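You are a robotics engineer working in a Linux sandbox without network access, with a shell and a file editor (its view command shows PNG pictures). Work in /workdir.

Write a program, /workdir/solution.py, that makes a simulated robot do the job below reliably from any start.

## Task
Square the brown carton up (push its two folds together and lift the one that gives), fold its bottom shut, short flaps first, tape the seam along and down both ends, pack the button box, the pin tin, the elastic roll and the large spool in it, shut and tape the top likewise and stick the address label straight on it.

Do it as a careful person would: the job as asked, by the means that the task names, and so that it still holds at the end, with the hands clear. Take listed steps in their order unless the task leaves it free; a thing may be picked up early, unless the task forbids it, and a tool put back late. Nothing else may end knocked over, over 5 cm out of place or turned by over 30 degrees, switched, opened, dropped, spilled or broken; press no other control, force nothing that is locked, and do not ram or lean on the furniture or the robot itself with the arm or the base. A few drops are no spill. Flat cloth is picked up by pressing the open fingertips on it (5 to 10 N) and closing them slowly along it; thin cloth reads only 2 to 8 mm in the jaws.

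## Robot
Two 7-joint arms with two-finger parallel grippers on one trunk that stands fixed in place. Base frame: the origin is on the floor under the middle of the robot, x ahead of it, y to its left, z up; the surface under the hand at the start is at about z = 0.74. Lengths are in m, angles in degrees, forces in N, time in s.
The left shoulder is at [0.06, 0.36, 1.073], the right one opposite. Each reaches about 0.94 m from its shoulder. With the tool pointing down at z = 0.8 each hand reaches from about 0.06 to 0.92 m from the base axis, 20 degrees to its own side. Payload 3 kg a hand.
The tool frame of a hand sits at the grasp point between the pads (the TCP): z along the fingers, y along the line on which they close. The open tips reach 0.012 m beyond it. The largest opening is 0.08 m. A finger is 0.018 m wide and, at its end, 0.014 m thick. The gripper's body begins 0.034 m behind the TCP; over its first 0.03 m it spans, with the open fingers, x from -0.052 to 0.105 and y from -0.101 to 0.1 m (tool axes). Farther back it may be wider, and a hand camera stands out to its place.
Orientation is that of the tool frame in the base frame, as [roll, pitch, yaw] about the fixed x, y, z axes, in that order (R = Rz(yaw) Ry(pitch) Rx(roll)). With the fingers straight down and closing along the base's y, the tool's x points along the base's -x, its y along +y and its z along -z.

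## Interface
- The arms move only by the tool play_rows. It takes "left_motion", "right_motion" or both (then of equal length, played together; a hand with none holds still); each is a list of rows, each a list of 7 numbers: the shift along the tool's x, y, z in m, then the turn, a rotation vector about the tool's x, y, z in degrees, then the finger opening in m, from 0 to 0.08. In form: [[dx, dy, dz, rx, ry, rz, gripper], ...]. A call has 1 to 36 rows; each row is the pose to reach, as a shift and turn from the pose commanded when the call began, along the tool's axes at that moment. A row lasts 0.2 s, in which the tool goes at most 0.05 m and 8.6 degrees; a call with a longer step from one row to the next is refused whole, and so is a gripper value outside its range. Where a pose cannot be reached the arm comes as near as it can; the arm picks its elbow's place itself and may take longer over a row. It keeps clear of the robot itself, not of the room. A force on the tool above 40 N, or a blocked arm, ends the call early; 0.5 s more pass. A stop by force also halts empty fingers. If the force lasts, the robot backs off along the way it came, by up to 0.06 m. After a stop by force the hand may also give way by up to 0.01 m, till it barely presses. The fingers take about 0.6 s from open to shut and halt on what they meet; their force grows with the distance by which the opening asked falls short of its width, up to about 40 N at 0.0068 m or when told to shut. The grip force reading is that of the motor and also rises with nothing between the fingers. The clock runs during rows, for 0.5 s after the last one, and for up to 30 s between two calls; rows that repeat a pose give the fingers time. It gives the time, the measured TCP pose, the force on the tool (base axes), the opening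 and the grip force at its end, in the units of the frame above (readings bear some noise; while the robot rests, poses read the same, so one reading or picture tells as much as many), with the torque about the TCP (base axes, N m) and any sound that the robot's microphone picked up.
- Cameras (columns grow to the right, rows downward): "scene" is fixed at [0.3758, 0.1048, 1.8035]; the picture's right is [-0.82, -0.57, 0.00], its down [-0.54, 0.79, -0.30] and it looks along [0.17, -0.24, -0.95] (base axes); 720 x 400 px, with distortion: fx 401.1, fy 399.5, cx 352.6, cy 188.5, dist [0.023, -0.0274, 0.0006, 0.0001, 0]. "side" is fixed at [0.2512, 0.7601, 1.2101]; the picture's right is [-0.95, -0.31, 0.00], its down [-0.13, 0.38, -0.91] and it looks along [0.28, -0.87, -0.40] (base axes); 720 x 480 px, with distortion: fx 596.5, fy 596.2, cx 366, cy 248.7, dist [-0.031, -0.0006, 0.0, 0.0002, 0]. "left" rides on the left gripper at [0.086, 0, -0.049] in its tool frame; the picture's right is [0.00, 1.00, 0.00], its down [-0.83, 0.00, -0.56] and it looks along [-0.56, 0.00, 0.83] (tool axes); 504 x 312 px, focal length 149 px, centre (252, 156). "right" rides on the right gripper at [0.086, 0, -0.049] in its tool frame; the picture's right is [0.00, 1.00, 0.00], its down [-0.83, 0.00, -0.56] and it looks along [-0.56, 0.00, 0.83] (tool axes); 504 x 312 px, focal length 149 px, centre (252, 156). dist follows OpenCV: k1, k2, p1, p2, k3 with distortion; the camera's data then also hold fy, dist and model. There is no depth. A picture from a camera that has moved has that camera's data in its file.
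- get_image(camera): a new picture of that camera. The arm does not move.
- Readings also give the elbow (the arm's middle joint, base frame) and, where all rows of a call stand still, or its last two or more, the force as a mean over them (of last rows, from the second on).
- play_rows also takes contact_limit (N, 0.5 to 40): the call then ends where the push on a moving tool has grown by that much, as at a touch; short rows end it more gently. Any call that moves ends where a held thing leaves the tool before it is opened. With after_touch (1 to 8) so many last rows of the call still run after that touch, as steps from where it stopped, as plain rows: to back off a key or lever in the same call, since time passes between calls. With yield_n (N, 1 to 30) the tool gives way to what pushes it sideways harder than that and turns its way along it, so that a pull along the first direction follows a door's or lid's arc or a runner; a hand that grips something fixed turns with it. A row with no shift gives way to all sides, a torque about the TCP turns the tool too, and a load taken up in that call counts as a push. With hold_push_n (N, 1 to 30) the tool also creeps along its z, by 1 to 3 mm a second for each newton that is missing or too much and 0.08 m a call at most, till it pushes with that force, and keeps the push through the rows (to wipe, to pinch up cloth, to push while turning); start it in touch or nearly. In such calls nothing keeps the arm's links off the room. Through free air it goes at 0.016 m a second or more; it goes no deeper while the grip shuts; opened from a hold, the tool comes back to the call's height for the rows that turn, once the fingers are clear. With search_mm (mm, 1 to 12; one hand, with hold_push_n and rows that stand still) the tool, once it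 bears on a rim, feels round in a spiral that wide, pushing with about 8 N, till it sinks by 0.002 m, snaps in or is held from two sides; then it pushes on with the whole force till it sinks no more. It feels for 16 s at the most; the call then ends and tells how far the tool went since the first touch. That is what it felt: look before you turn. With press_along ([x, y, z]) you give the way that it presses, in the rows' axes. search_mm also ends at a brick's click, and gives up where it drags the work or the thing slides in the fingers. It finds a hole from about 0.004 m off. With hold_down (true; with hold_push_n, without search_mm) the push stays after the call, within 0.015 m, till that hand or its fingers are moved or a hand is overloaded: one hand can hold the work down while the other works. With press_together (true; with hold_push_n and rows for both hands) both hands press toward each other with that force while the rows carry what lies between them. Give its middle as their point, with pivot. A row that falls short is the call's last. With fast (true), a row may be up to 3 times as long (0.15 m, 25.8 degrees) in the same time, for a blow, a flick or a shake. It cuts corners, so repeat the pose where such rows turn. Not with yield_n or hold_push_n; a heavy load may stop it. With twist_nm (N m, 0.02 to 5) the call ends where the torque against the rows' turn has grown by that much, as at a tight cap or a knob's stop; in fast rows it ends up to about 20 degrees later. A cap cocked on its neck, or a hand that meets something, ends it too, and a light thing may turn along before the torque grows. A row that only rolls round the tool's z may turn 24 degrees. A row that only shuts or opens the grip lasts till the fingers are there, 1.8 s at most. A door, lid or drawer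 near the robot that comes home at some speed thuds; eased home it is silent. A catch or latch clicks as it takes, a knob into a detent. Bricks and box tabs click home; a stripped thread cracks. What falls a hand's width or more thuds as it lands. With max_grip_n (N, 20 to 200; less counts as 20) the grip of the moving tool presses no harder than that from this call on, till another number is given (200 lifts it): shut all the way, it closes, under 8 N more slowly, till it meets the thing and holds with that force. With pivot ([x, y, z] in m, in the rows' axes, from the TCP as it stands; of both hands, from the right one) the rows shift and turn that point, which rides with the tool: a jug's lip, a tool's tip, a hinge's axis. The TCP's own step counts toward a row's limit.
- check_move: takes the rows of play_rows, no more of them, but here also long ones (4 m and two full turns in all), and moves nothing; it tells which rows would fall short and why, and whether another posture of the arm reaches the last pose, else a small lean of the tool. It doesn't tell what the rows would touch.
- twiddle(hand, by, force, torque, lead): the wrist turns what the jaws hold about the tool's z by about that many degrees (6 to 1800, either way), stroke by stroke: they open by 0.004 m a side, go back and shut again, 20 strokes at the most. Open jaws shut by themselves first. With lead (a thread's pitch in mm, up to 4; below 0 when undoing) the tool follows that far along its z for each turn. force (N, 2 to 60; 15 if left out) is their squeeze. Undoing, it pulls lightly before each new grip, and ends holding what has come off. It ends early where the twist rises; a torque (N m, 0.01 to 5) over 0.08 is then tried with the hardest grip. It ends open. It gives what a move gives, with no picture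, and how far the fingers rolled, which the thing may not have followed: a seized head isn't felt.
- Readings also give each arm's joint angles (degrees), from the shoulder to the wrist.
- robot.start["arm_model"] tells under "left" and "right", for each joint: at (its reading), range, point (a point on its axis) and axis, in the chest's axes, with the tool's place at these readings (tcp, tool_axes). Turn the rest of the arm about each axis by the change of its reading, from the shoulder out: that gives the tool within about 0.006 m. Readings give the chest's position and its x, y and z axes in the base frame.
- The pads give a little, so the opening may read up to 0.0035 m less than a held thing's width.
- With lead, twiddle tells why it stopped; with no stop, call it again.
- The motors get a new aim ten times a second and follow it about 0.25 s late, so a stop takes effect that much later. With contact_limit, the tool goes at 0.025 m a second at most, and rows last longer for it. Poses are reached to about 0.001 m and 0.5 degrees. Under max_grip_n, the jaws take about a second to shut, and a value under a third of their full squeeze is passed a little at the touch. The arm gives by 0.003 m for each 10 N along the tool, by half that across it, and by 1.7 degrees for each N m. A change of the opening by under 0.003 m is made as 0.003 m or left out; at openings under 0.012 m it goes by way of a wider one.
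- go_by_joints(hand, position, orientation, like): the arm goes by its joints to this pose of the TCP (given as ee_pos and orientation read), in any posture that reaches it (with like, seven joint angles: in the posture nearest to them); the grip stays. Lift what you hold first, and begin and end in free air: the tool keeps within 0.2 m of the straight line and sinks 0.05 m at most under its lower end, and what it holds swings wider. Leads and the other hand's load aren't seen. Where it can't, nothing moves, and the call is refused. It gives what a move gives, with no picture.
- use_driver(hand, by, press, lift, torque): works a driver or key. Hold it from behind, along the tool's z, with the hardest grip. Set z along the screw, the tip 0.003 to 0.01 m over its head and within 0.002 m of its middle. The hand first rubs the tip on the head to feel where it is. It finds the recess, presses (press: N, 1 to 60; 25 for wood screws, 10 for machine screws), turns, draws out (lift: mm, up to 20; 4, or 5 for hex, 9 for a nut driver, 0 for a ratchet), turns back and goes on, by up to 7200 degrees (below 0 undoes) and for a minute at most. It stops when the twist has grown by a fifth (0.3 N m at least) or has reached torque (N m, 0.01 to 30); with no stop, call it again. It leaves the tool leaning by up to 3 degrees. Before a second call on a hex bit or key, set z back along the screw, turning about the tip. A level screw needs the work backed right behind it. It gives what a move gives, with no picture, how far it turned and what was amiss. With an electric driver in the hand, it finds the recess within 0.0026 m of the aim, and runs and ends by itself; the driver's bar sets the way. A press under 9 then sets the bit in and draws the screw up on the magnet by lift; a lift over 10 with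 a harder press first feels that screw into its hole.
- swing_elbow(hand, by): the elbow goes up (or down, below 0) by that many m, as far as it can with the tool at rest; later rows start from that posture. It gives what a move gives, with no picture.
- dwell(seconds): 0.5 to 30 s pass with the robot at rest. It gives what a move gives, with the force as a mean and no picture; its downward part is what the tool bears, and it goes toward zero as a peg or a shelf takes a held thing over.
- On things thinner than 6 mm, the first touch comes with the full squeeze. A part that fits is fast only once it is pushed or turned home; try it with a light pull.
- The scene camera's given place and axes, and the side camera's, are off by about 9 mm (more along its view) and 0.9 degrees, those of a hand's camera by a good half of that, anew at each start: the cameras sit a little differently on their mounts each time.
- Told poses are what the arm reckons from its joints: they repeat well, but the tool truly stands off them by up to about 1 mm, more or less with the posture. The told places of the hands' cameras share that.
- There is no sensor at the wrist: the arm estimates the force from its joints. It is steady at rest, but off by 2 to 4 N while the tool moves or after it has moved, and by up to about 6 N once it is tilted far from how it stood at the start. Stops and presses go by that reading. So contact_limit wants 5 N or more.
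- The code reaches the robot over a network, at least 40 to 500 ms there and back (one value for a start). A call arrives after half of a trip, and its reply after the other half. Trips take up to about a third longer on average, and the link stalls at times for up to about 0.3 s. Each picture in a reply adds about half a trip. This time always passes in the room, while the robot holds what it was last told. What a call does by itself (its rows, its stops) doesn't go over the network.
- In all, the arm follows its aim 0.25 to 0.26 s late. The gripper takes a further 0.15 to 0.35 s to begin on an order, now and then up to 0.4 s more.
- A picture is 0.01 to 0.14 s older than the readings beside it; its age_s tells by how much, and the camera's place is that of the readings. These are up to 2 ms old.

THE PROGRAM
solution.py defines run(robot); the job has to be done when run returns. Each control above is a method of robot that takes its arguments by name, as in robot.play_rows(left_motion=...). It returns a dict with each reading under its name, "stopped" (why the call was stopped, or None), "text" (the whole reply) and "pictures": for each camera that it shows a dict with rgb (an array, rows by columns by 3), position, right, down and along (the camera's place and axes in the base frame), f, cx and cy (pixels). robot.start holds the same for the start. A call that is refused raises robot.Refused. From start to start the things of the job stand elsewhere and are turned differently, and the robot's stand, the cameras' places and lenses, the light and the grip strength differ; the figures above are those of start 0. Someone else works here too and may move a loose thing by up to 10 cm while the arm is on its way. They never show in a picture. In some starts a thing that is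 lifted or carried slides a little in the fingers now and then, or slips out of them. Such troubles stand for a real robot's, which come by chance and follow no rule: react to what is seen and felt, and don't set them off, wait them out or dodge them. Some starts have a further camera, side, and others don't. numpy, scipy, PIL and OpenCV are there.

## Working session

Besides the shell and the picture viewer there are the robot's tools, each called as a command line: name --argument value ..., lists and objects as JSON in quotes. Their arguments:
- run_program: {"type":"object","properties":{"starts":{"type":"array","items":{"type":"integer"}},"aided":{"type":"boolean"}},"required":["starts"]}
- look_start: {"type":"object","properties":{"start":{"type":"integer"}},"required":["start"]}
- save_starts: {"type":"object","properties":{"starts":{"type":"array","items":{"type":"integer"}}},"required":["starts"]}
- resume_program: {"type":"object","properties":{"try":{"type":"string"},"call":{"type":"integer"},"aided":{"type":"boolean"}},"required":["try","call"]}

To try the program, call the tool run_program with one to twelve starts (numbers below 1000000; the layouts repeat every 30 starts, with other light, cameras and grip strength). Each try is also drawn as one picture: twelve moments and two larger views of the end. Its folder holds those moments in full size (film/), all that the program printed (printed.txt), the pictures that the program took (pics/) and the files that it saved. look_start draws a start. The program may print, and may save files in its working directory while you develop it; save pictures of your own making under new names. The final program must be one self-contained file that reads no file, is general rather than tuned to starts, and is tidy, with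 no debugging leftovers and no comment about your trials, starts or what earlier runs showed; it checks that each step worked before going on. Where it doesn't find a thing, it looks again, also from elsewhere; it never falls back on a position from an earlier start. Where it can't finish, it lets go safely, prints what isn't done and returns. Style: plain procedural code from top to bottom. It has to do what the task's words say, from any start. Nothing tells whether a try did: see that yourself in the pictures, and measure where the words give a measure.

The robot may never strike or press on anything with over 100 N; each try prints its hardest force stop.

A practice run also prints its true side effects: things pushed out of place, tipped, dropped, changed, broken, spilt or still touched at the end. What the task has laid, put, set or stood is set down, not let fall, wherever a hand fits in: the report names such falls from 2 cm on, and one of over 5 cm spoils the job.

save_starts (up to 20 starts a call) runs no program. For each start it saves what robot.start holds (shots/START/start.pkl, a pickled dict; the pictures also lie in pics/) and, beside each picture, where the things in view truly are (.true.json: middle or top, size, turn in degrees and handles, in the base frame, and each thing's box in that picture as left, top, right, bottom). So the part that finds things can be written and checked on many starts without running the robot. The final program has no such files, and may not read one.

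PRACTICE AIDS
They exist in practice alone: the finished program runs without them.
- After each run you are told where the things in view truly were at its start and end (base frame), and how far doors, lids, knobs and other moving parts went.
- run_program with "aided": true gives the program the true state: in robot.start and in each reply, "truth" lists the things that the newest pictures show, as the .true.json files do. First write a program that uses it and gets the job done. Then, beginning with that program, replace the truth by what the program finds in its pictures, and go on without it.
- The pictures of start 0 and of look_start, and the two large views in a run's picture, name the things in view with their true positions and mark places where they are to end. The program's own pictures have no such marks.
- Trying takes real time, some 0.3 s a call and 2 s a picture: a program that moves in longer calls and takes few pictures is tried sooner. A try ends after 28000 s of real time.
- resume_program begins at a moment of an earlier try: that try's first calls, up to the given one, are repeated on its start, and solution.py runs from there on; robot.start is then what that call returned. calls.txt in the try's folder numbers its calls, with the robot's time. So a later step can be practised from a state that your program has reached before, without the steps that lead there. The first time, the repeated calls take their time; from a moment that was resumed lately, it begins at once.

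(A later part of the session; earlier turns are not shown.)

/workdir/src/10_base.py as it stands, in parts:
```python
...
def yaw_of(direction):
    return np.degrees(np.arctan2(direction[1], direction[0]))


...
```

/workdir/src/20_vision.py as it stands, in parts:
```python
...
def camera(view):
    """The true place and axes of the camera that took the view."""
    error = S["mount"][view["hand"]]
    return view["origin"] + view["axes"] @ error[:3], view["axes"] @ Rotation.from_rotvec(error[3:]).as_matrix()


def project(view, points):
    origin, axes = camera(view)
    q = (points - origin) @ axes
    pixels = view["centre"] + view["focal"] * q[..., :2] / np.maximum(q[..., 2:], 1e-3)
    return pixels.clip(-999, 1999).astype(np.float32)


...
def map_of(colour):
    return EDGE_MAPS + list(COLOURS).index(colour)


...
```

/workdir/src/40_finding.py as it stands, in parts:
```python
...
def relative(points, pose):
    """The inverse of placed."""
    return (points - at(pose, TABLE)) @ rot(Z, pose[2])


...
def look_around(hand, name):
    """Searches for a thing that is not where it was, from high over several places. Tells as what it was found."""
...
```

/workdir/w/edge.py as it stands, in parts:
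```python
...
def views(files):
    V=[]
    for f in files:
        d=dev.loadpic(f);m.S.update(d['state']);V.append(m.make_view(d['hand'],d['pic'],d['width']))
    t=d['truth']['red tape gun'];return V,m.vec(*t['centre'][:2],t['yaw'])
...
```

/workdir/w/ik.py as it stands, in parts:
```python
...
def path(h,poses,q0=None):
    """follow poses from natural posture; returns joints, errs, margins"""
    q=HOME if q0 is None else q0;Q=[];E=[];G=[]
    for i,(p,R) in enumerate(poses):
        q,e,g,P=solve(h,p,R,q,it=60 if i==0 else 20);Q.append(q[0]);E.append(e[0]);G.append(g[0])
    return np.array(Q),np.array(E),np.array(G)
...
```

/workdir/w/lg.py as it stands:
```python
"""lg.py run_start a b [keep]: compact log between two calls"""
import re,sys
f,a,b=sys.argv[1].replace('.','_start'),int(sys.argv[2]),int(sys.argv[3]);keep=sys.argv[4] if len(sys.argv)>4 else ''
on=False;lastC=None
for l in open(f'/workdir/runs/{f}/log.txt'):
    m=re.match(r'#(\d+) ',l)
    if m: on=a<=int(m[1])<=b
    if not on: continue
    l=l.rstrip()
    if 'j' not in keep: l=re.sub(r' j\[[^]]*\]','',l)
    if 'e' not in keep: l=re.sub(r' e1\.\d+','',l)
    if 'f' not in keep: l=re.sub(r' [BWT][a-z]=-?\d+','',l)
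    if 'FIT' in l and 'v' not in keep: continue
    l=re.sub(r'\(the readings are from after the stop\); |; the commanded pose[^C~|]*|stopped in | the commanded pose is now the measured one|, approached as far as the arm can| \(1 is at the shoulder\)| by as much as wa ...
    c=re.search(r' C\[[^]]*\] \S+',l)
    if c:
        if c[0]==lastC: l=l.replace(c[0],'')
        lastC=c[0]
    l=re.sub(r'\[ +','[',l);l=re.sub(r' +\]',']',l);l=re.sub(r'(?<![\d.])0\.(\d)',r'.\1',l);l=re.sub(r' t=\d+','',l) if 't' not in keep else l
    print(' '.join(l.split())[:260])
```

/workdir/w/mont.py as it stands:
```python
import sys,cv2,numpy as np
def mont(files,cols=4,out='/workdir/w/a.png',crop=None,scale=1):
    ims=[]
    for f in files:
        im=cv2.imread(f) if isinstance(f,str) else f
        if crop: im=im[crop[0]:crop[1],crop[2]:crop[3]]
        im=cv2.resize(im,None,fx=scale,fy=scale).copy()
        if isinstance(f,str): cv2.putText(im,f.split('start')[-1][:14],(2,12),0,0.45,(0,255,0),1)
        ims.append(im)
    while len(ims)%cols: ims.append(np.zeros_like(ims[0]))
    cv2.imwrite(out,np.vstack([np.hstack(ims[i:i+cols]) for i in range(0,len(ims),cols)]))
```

View /workdir/w/a.png

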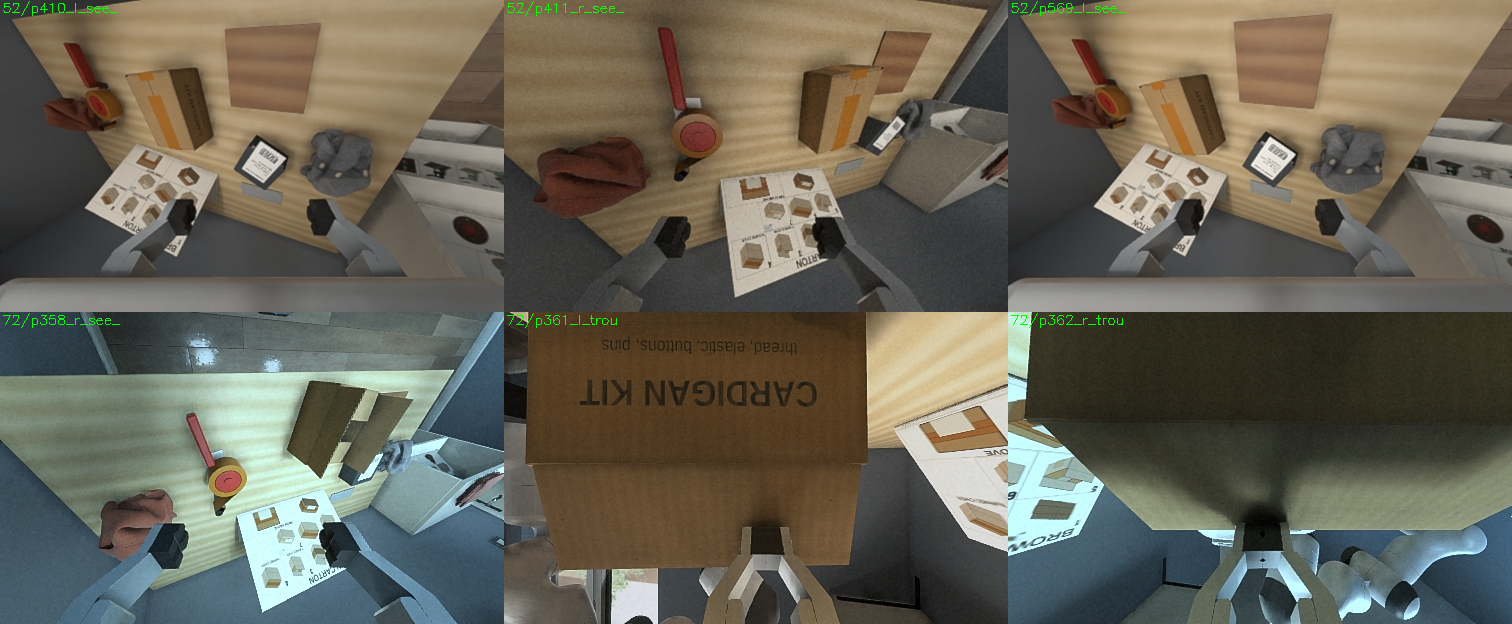

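```bash
cd /workdir; python - <<'E'
import glob,re
for d in sorted(glob.glob('runs/09[0-9]_start*')):
    try: L=open(d+'/log.txt').read().split('\n')
    except: continue
    o=[]
    for i,l in enumerate(L):
        if 'FLAPS' in l:
            prev=L[i-1]; t=re.findall(r'([BT][lr])=(\d+)',prev); w=re.findall(r'W[a-z]=(\d+)',prev)
            o.append(l.split('FLAPS')[1].strip()+'('+','.join(a[0]+b for a,b in t)+' w'+(w[0] if w else '-')+')')
        if 'snap' in l and re.match(r'#\d+ t=\d+ (roll|tape_seam)',l):
            m=re.match(r'#(\d+) t=\d+ (\S+) R\[(.*?)\]',l)
            nxt=L[i+1] if i+1<len(L) else ''
            if m and not (' cut:' in L[i-1]): o.append('SNAP#'+m[1]+':'+m[2][:4])
        if 'VAL tape_seam False' in l: o.append('notwhole')
        if 'VAL seam_is_taped False' in l: o.append('nottaped')
    if o: print(d[5:].replace('_start','.'),' '.join(o))
E
```

```text
090.32 [84 84](B86,B86 w87) [84 84](B90,T84,T84 w89) SNAP#380:roll SNAP#382:roll
090.33 [84 84](B85,B86 w89)
090.39 [86 90](B88,B93 w87) [82 82](B90,T82,T83 w89) SNAP#426:roll SNAP#427:roll
090.46 [86 86](B88,B89 w87) [86 84](T84,T86 w88)
090.47 [86 92](B88,B94 w87) [86 86](T85,T86 w88)
090.49 [88 92](B89,B93 w87) [86 86](T86,T87 w88)
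090.50 [84 84](B85,B86 w87)
090.51 [90 92](B91,B93 w87)
096.33 [86 92](B87,B93 w87) [86 86](T86,T85 w88)
096.48 [84 84](B86,B85 w87)
096.50 [86 86](B89,B88 w88) [84 84](T85,T84 w87)
096.51 [84 84](B86,B86 w87) [86 84](T83,T86 w88)
096.52 [82 86](B84,B87 w87)
096.53 [88 90](B89,B93 w87) [84 84](T83,T83 w88)
096.54 [86 84](B86,B86 w87) [84 84](T83,T84 w88)
096.55 [82 86](B84,B88 w87) [86 84](T83,T86 w89)
099.48 [86 86](B87,B87 w87)
099.50 [84 82](B86,B84 w90) [82 84](T84,T82 w90)
099.52 [84 84](B85,B86 w87) [84 84](B90,T83,T83 w89) SNAP#392:tape notwhole nottaped SNAP#460:tape notwhole nottaped SNAP#513:roll SNAP#515:roll SNAP#528:roll notwhole nottaped
099.56 [86 90](B89,B93 w87) [84 82](T82,T84 w88)
099.57 [84 84](B86,B86 w88) [88 84](B90,T84,T87 w89)
099.68 [88 92](B89,B93 w87) [84 86](T84,T84 w87)
099.70 [88 90](B89,B93 w87) [86 84](B90,T84,T86 w88)
099.72 [88 92](B89,B93 w87) [88 82](T82,T87 w88)
099.74 [82 82](B84,B85 w87) [82 84](T83,T83 w90)
099.75 [88 90](B90,B92 w87) [86 84](T84,T86 w87)
```

```bash
cd /workdir; python - <<'E'
import sys;sys.path.insert(0,'w')
from mont import mont
import glob,cv2,numpy as np
a=cv2.imread('runs/099_start52/p410_l_see_carton.png')[50:170,110:230];b=cv2.imread('runs/099_start52/p411_r_see_carton.png')[50:170,280:400]
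c=cv2.imread('runs/099_start52/p569_l_see_carton.png')[50:170,110:230]
mont([a,b,c],3,scale=4)
E
python w/lg.py 099.56 113 180 | cut -c1-120 | grep -E "heard|VAL|!!" | sed 's/tape_seam/ts/'
```

```text
VAL gun_seat (126, 51, .61)
VAL gun_seat (86, 21, .4)
VAL sits_alike False
#129 put_back:252 R[.543 -.517 .778] F[-1 -1 -3] w22.0/24 !! row 8 (right hand): the force on the tool changedC[.573,-.1
VAL gun_seat (126, 54, .62)
VAL gun_seat (158, 19, .56)
VAL sits_alike False
#147 put_back:252 R[.542 -.516 .778] F[1 -1 -2] w21.8/25 !! row 8 (right hand): the force on the tool changedC[.573,-.13
VAL gun_seat (127, 53, .62)
#159 take_gun:1266 R[.551 -.514 .851] F[1 0 -2] w.0/19 !! row 18 (right hand): the held thing left the toolC[.573,-.134,
VAL gun_seat (124, 52, .54)
VAL gun_seat (129, 51, .23)
VAL sits_alike True
```

View /workdir/w/a.png

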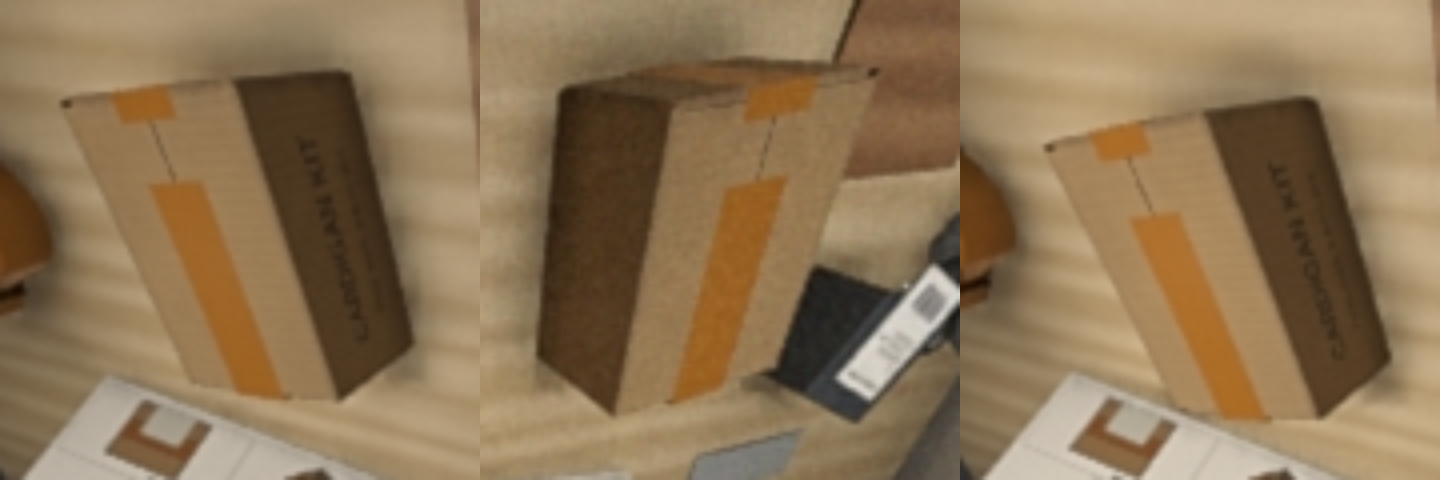

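```bash
cd /workdir; for f in runs/099_start{52,56,57,68,70,74,75} runs/096_start{51,53,54,55}; do echo -n "${f:5:3}.${f: -2} "; grep -E "tape_seam:13(51|57|4[0-9]|5[0-9])" $f/log.txt | grep -E "R\[" | grep -E "rip, rip" | tail -n 2 | sed -E 's/.*R\[ *([^]]*)\] F\[ *([^]]*)\] w([^ ]*) j\[ *([^]]*)\].*/\1|\2|\3|\4 ;/' | tr -s ' ' | tr '\n' ' '; echo; done; grep -E '^#(388|392) ' runs/099_start52/log.txt | cut -c1-420; cat w/ik.py | head -60
```

```text
099.52 0.608 -0.252 1.037|1 -1 4|22.1/22|-41 26 33 116 69 90 31 ; 0.37 -0.271 0.982|1 -2 1|22.3/22|-51 2 29 155 65 99 -34 ; 
099.56 0.594 -0.206 1.036|4 -1 0|21.8/25|-44 26 41 120 71 84 31 ; 0.357 -0.228 0.98 |4 -1 -3|22.4/25|-54 -1 39 159 71 98 -35 ; 
099.57 0.587 -0.204 1.036|-1 2 2|22.1/21|-48 24 46 123 73 82 29 ; 0.348 -0.214 0.981|-2 2 -2|22.4/21|-56 -5 44 163 77 98 -36 ; 
099.68 0.571 -0.202 1.037|0 5 2|21.9/31|-44 26 42 120 67 88 31 ; 0.336 -0.248 0.981|2 3 -2|22.5/30|-56 0 37 158 62 101 -35 ; 
099.70 0.565 -0.205 1.034|1 1 4|21.9/26|-34 21 29 122 72 92 28 ; 0.33 -0.244 0.978|-1 0 -3|21.9/27|-41 -1 23 160 64 100 -36 ; 
099.74 0.59 -0.231 1.034|3 -1 3|22.0/26|-48 26 43 121 69 85 30 ; 0.352 -0.248 0.978|0 -2 1|22.0/27|-59 -1 40 160 69 98 -35 ; 
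099.75 0.614 -0.216 1.035|4 2 4|22.0/24|-48 28 46 119 72 80 31 ; 0.376 -0.217 0.98 |2 2 -2|22.3/25|-58 -1 46 160 78 96 -34 ; 
096.51 
096.53 
096.54 
096.55 
#388 t=858 tape_seam:1351 R[ 0.595 -0.251 1.035] F[ 3 -1 6] w22.1/21 j[-42 24 33 119 70 90 30] e1.33 !! heard: rip, rip C[0.578,-0.186,0.792] 4/90 Bf=90 Bl=90 Tb=90 Tf=90 Tl=90 Tr=90 Wb=90 Wl=90 ~gun[0.619,-0.252,1.005]/4/90
#392 t=872 tape_seam:1357 R[ 0.357 -0.268 0.98 ] F[ 1 -1 3] w22.3/22 j[-50 0 28 158 65 99 -35] e1.39 !! heard: rip, rip, rip, snap, rip C[0.578,-0.186,0.792] 4/90 Bf=90 Br=90 Tb=90 Tf=90 Tl=90 Tr=90 Wl=90 Wr=90 ~gun[0.394,-0.268,0.976]/4/90
import numpy as np,pickle
from scipy.spatial.transform import Rotation as Rot
_s=pickle.load(open('/workdir/shots/0/start.pkl','rb'));AM=_s['arm_model'];CH=np.array([0,0,1.073])
M={h:{k:np.array(v,float) for k,v in AM[h].items()} for h in AM}
def _rot(a,t):
    K=np.array([[0,-a[2],a[1]],[a[2],0,-a[0]],[-a[1],a[0],0]])
    return np.eye(3)+np.sin(t)[:,None,None]*K+(1-np.cos(t))[:,None,None]*(K@K)
def fk(h,q):
    """q (N,7) deg -> p,R,points,axes"""
    m=M[h];q=np.atleast_2d(q);N=len(q);R=np.tile(np.eye(3),(N,1,1));t=np.zeros((N,3));P=[];A=[]
    for i in range(7):
        a=m['axis'][i]/np.linalg.norm(m['axis'][i]);p=m['point'][i]
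        P.append(R@p+t+CH);A.append(R@a)
        Ri=_rot(a,np.radians(q[:,i]-m['at'][i]))
        t=t+np.einsum('nij,nj->ni',R,p-Ri@p);R=R@Ri
    return R@m['tcp']+t+CH,R@m['tool_axes'].T,np.stack(P,1),np.stack(A,1)
def solve(h,p,R,q,it=60,bias=0.3):
    m=M[h];lo,hi=m['range'].T;q=np.array(np.atleast_2d(q),float);mid=(lo+hi)/2;half=(hi-lo)/2
    for k in range(it):
        pp,RR,P,A=fk(h,q)
        e=np.c_[p-pp,0.3*Rot.from_matrix(R@RR.transpose(0,2,1)).as_rotvec()]
        J=np.concatenate([np.cross(A,pp[:,None]-P),0.3*A],2).transpose(0,2,1)
        Ji=J.transpose(0,2,1)@np.linalg.inv(J@J.transpose(0,2,1)+1e-4*np.eye(6))
        dq=np.einsum('nij,nj->ni',Ji,e)
        if k<it-8:
            n=-bias*((q-mid)/half)**5;n[:,2]-=bias*0.15*np.radians(q[:,2])
            dq+=n-np.einsum('nij,nj->ni',Ji@J,n)
        dq*=np.minimum(1,0.4/np.abs(dq).max(1,keepdims=True).clip(1e-9))
        q=np.clip(q+np.degrees(dq),lo,hi)
    pp,RR,P,A=fk(h,q)
    err=np.linalg.norm(np.c_[p-pp,0.3*Rot.from_matrix(R@RR.transpose(0,2,1)).as_rotvec()],axis=1)
    return q,err,np.minimum(q-lo,hi-q).min(1),P
HOME=np.array([10,15,0,120,0,45,0.])
def path(h,poses,q0=None):
    """follow poses from natural posture; returns joints, errs, margins"""
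    q=HOME if q0 is None else q0;Q=[];E=[];G=[]
    for i,(p,R) in enumerate(poses):
        q,e,g,P=solve(h,p,R,q,it=60 if i==0 else 20);Q.append(q[0]);E.append(e[0]);G.append(g[0])
    return np.array(Q),np.array(E),np.array(G)
def allsol(h,p,R,n=40,seed=0):
    lo,hi=M[h]['range'].T;rg=np.random.default_rng(seed);q=rg.uniform(lo,hi,(n,7));q[:,:3]=rg.uniform([-60,-30,-60],[60,60,60],(n,3))
    q,e,g,P=solve(h,p,R,q,it=100);ok=e<0.002;o=[]
    for i in np.argsort(-g):
        if ok[i] and all(np.abs(q[i]-x).max()>25 for x,_,_ in o): o.append((q[i],g[i],P[i]))
    return o
```

```bash
cd /workdir; python w/lg.py 099.56 514 530 v | cut -c1-220; for s in 57 68 70 74 75; do grep -E "lay_label" runs/099_start$s/log.txt | grep -E "R\[" | sed -E 's/.*R\[ *([^]]*)\] F\[ *([^]]*)\] w([^ ]*).*/\1|\2 ;/' | tr -s ' ' | sed -n '3,4p' | tr '\n' ' '; echo; done; python w/lg.py 099.56 244 364 | grep -E '!!' | cut -c1-150
```

```text
#514 reach:233 L[.573 -.211 .995] F[3 1 0] w.4/23 C[.578,-.139,.792] 6/90 ~label[.607,-.206,.958]/-84/49
#515 lay_label:1564 L[.572 -.212 .935] F[2 -1 0] w.4/23 ~label[.605,-.208,.898]/-84/50
#516 lay_label:1565 L[.544 -.215 .871] F[3 0 -1] w.4/23 ~label[.591,-.209,.86]/-84/9
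#517 reach:233 R[.652 -.204 .959] F[1 -1 -2] w80.0
#518 lay_label:1567 R[.621 -.207 .871] F[0 -1 -1] w20.0
#519 lay_label:1568 R[.622 -.207 .859] F[-1 -2 7] w20.0
#520 lay_label:1569 L[.543 -.216 .871] F[2 1 -1] w12.4 ~label[.589,-.209,.857]/-84/14
#521 lay_label:1570 L[.519 -.219 .871] F[2 0 1] w12.4 ~label[.587,-.209,.847]/-84/5
#522 lay_label:1571 L[.498 -.22 .895] F[3 0 0] w12.4 ~label[.586,-.209,.845]/-84/0
#523 lay_label:1572 L[.482 -.061 .946] F[2 1 0] w12.4
#524 rest:810 L[.547 .128 1.081] F[2 0 1] w80.0
#525 reach:233 L[.547 .129 1.08] F[0 0 0] w80.0
#526 lay_label:1574 R[.622 -.207 .874] F[1 -1 -3] w20.0
#527 lay_label:1576 R[.541 -.215 .858] F[2 -2 0] w10.0 !! row 30 (right hand): the force on the tool passed its limit at 40 N the commanded pose is now the measured one
0.611 -0.207 0.874|-1 2 -2 ; 0.53 -0.211 0.876|0 1 -2 ; 
0.602 -0.2 0.874|-1 0 0 ; 0.523 -0.218 0.875|-1 -1 0 ; 
0.592 -0.204 0.875|-1 0 -2 ; 0.513 -0.218 0.876|1 0 -2 ; 
0.62 -0.233 0.874|1 1 -1 ; 0.54 -0.239 0.876|0 0 -2 ; 
0.64 -0.221 0.874|0 0 0 ; 0.559 -0.225 0.875|2 0 -1 ; 
#266 let_into_carton:1480 L[.553 -.19 .81] F[0 1 2] w46.8/18 !! row 10 (left hand): the force on the tool changedC[.503,-.13,.792] 0/90 ~box[.563,-.18
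#284 let_into_carton:1480 L[.46 -.19 .811] F[0 -1 0] w44.4/19 !! row 10 (left hand): the force on the tool changedC[.503,-.13,.792] 0/90 ~tin[.45,-.19
#300 let_into_carton:1476 L[.492 .153 .887] F[0 0 0] w33.8 !! row 5 (left hand): the held thing left the toolC[.503,-.13,.792] 0/90 ~roll[.492,.156,.7
#335 let_into_carton:1476 L[.513 .032 .941] F[0 -2 0] w8.0 !! heard: thud | row 12 (left hand): the held thing left the toolC[.502,-.132,.792] 0/90 ~s
#355 let_into_carton:1480 L[.504 -.174 .81] F[0 -2 1] w39.2/19 !! row 10 (left hand): the force on the tool changedC[.502,-.132,.792] 0/90 ~spool[.504
```

```bash
cd /workdir; for s in 57 68 70; do grep -E "lay_label:157[4-8]" runs/099_start$s/log.txt | sed -E 's/ j\[[^]]*\]//' | cut -c1-90; done; tail -n 4 runs/099_start56/calls.txt | cut -c1-300; ls runs/099_start56/ | tail -n 8; python - <<'E'
import sys;sys.path.insert(0,'w')
from mont import mont
import glob,cv2,numpy as np
mont(sorted(glob.glob('runs/099_start56/p*trouble.png')),2,scale=1.5)
E
```

```text
#460 t=972 lay_label:1574 R[ 0.611 -0.207 0.874] F[-1 2 -2] w20.5 e1.12  C[0.572,-0.137,0.
#461 t=979 lay_label:1576 R[ 0.53 -0.211 0.876] F[ 0 1 -2] w0.0/14 e1.14  C[0.572,-0.136,0
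#462 t=986 lay_label:1576 R[ 0.53 -0.211 0.875] F[-2 1 -1] w41.6 e1.14  C[0.572,-0.136,0.7
#463 t=988 lay_label:1578 R[ 0.577 -0.209 0.977] F[-1 1 -1] w41.6 e1.17  C[0.572,-0.136,0.
#434 t=971 lay_label:1574 R[ 0.602 -0.2 0.874] F[-1 0 0] w19.8 e1.12  C[0.551,-0.137,0.792
#435 t=978 lay_label:1576 R[ 0.523 -0.218 0.875] F[-1 -1 0] w0.0/23 e1.12  C[0.552,-0.136,
#436 t=985 lay_label:1576 R[ 0.523 -0.218 0.875] F[-1 1 1] w42.0 e1.12  C[0.552,-0.136,0.7
#437 t=988 lay_label:1578 R[ 0.568 -0.208 0.977] F[-1 -2 1] w42.0 e1.16  C[0.552,-0.136,0.
#443 t=1032 lay_label:1574 R[ 0.592 -0.204 0.875] F[-1 0 -2] w19.9 e1.13  C[0.545,-0.139,0
#444 t=1039 lay_label:1576 R[ 0.513 -0.218 0.876] F[ 1 0 -2] w0.0/21 e1.14  C[0.545,-0.138
#445 t=1046 lay_label:1576 R[ 0.513 -0.218 0.876] F[ 0 -2 -1] w41.7 e1.14  C[0.545,-0.138,
#446 t=1048 lay_label:1578 R[ 0.558 -0.21 0.978] F[ 1 1 -2] w41.7 e1.17  C[0.545,-0.138,0.
526 1100.7 s play_rows
527 1107.2 s play_rows
528 1107.5 s get_image
529 1107.8 s get_image
p506_l_still_there.png
p528_l_trouble.pkl
p528_l_trouble.png
p529_r_trouble.pkl
p529_r_trouble.png
pics
printed.txt
solution.py
```

View /workdir/w/a.png

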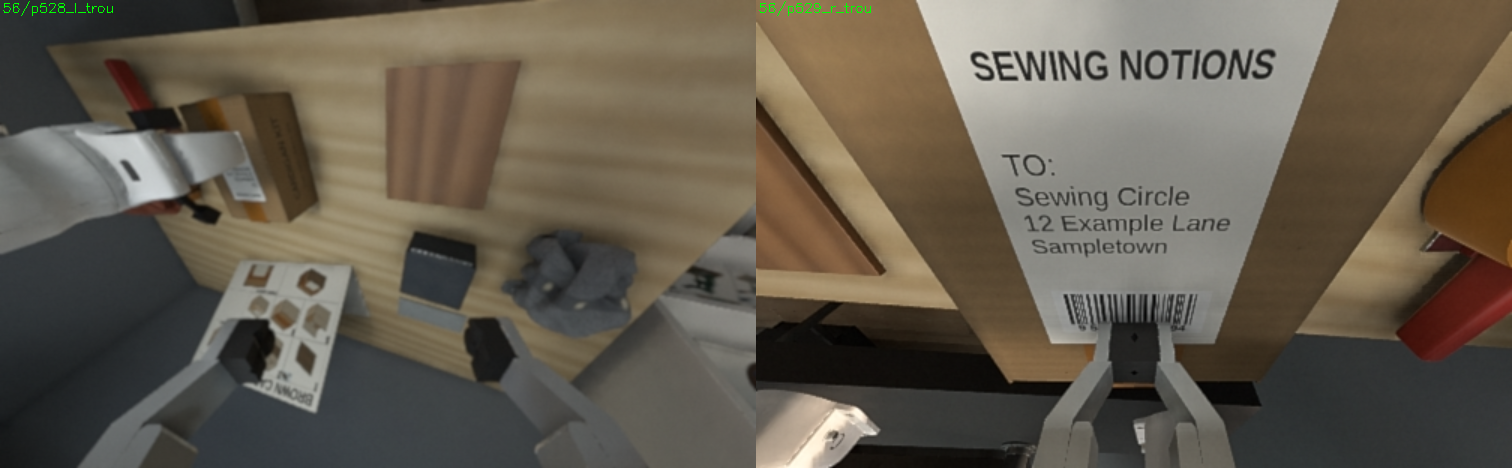

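```bash
cd /workdir; python - <<'E'
import sys;sys.path.insert(0,'w')
from mont import mont
import glob,cv2,numpy as np
d='runs/099_start50/'
a=cv2.imread(d+'p379_r_look_around.png')[195:295,215:315];b=cv2.imread(d+'p381_r_look_around.png')[180:280,260:360];c=cv2.imread(d+'p383_r_look_around.png')[185:285,180:280]
e=cv2.imread(d+'film/11_835s.png')[10:110,230:330]
mont([cv2.resize(x,None,fx=4,fy=4,interpolation=cv2.INTER_CUBIC) for x in(a,b,c,e)],4)
E
cat w/edge.py | head -40; tail -n 12 runs/099_start50/printed.txt | cut -c1-300
```

```text
import sys;sys.path.insert(0,'/workdir/w')
import dev,glob,cv2,numpy as np
from mont import mont
m=dev.build()
def views(files):
    V=[]
    for f in files:
        d=dev.loadpic(f);m.S.update(d['state']);V.append(m.make_view(d['hand'],d['pic'],d['width']))
    t=d['truth']['red tape gun'];return V,m.vec(*t['centre'][:2],t['yaw'])
def draw(v,thing,pose,k=4,half=70):
    c=m.project(v,m.placed(m.vec(0,0,0.04)[None],pose))[0];x,y=[int(np.clip(a-half,0,n-2*half)) for a,n in zip(c,(504,312))]
    im=cv2.resize(v['rgb'][y:y+2*half,x:x+2*half,::-1].astype(np.uint8),None,fx=k,fy=k,interpolation=cv2.INTER_CUBIC)
    rows,_=m.in_sight(v,thing[0],pose,thing[1])
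    for r,p in zip(rows,m.project(v,rows[:,:3])):
        cv2.circle(im,tuple(int(a) for a in (p-(x,y)+.5)*k),2,(0,255,0) if r[6]<0 else (255,255,0) if r[7]>0 else (255,0,255),-1)
    return im
CASES={'gun, plate on the left':sorted(glob.glob('/workdir/runs/088_start46/p14*look_around.png')),'gun, plate on the right':sorted(glob.glob('/workdir/runs/096_start52/p1[23]*look_around.png'))}
if __name__=='__main__':
    ims=[]
    for name,files in CASES.items():
        V,pose=views(files)
        ims+=[draw(v,m.THINGS[name],pose) for v in V]
        for n in (2,3):
          for form in m.GUN:
            p,s=m.find(V[:n],m.THINGS[form],m.vec(m.S['edge']+.2,m.S['tape gun'][1],m.S['tape gun'][2]),(.25,.3,180));print(name,n,form,round(s,2),np.round(p-pose,3))
    mont(ims,3)
TROUBLE in taping its top call 383 : the tape gun is not to be seen ['<lambda>:1721', 'tape_shut:1647', 'bring_gun:1285']
cps {1: 15, 2: 48, 3: 61, 4: 112, 5: 166, 6: 187, 7: 280, 8: 314, 9: 364} t=826
```

View /workdir/w/a.png

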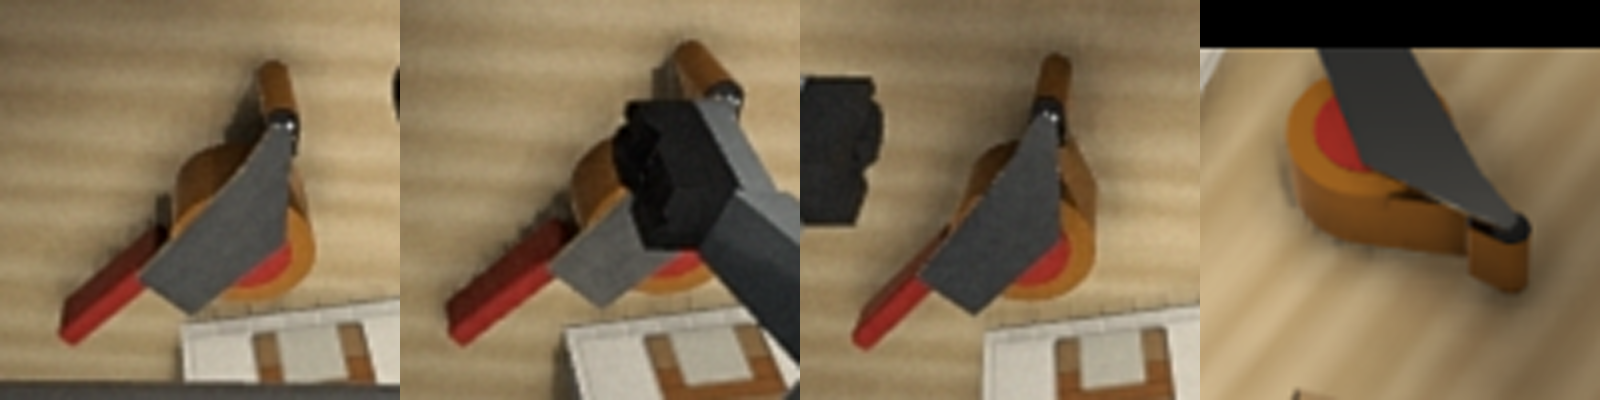

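```bash
cd /workdir; cat > w/upside.py <<'E'
import sys;sys.path.insert(0,'/workdir/w')
from edge import *
files=sorted(glob.glob('/workdir/runs/099_start50/p3[78]*look_around.png'))
V,_=views(files)
def back(v,px,z):
    o,A=m.camera(v);d=A@np.r_[(np.array(px)-v['centre'])/v['focal'],1];return o+d*(0.74+z-o[2])/d[2]
if __name__=='__main__':
  for v,org,pts in((V[2],(180,185),dict(roller=(247,108),a=(258,240),b=(175,313),c=(120,275),d=(222,165),tail=(58,340),rim=(296,250))),(V[0],(215,195),dict(roller=(285,123),a=(284,245),b=(193,313),c=(140,278),d=(250,165),tail=(66,336),rim=(314,250)))):
    P={k:back(v,(np.array(p)+.5)/4-.5+org,0.037 if k=='tail' else 0.058) for k,p in pts.items()}
    a=P['roller']-P['tail'];loc=m.vec(0.143+0.151,0.051-0.0172,0)
    yaw=m.yaw_of(a)-m.yaw_of(loc);c=P['roller']-m.rot(m.Z,yaw)@m.vec(0.143,0.051,0);pose=m.at(c,yaw)
    print(pose,np.linalg.norm(a[:2]),np.linalg.norm(loc),{k:np.round(m.relative(p,pose)[:2],3).tolist() for k,p in P.items()})
    for k in 'abcd':
        q=m.project(v,np.array([(P[k]*0.5+0.5*(P['a']+P['c'])/2)]))[0].astype(int);print(k,np.round(v['tone'][q[1],q[0]],2),[c for c in m.COLOURS if v['maps'][m.map_of(c),q[1],q[0]]>0])
E
python w/upside.py
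```

```text
[  0.7579  -0.4846 139.6751] 0.28309153776896423 0.29593654725295415 {'roller': [0.143, 0.051], 'a': [0.063, -0.025], 'b': [-0.03, -0.022], 'c': [-0.027, 0.031], 'd': [0.097, 0.035], 'tail': [-0.138, 0.019], 'rim': [0.074, -0.051]}
a [-0.8  -0.13 -0.24] ['grey', 'dark']
b [-0.8  -0.14 -0.24] ['grey', 'dark']
c [-0.81 -0.15 -0.25] ['grey', 'dark']
d [-0.77 -0.13 -0.25] ['grey', 'dark']
[  0.7605  -0.485  138.706 ] 0.2818249150997899 0.29593654725295415 {'roller': [0.143, 0.051], 'a': [0.067, -0.025], 'b': [-0.028, -0.021], 'c': [-0.028, 0.032], 'd': [0.102, 0.044], 'tail': [-0.137, 0.019], 'rim': [0.078, -0.045]}
a [-0.58 -0.12 -0.22] ['grey']
b [-0.57 -0.11 -0.23] ['grey']
c [-0.55 -0.13 -0.22] ['grey']
d [-0.51 -0.11 -0.21] ['grey']
```

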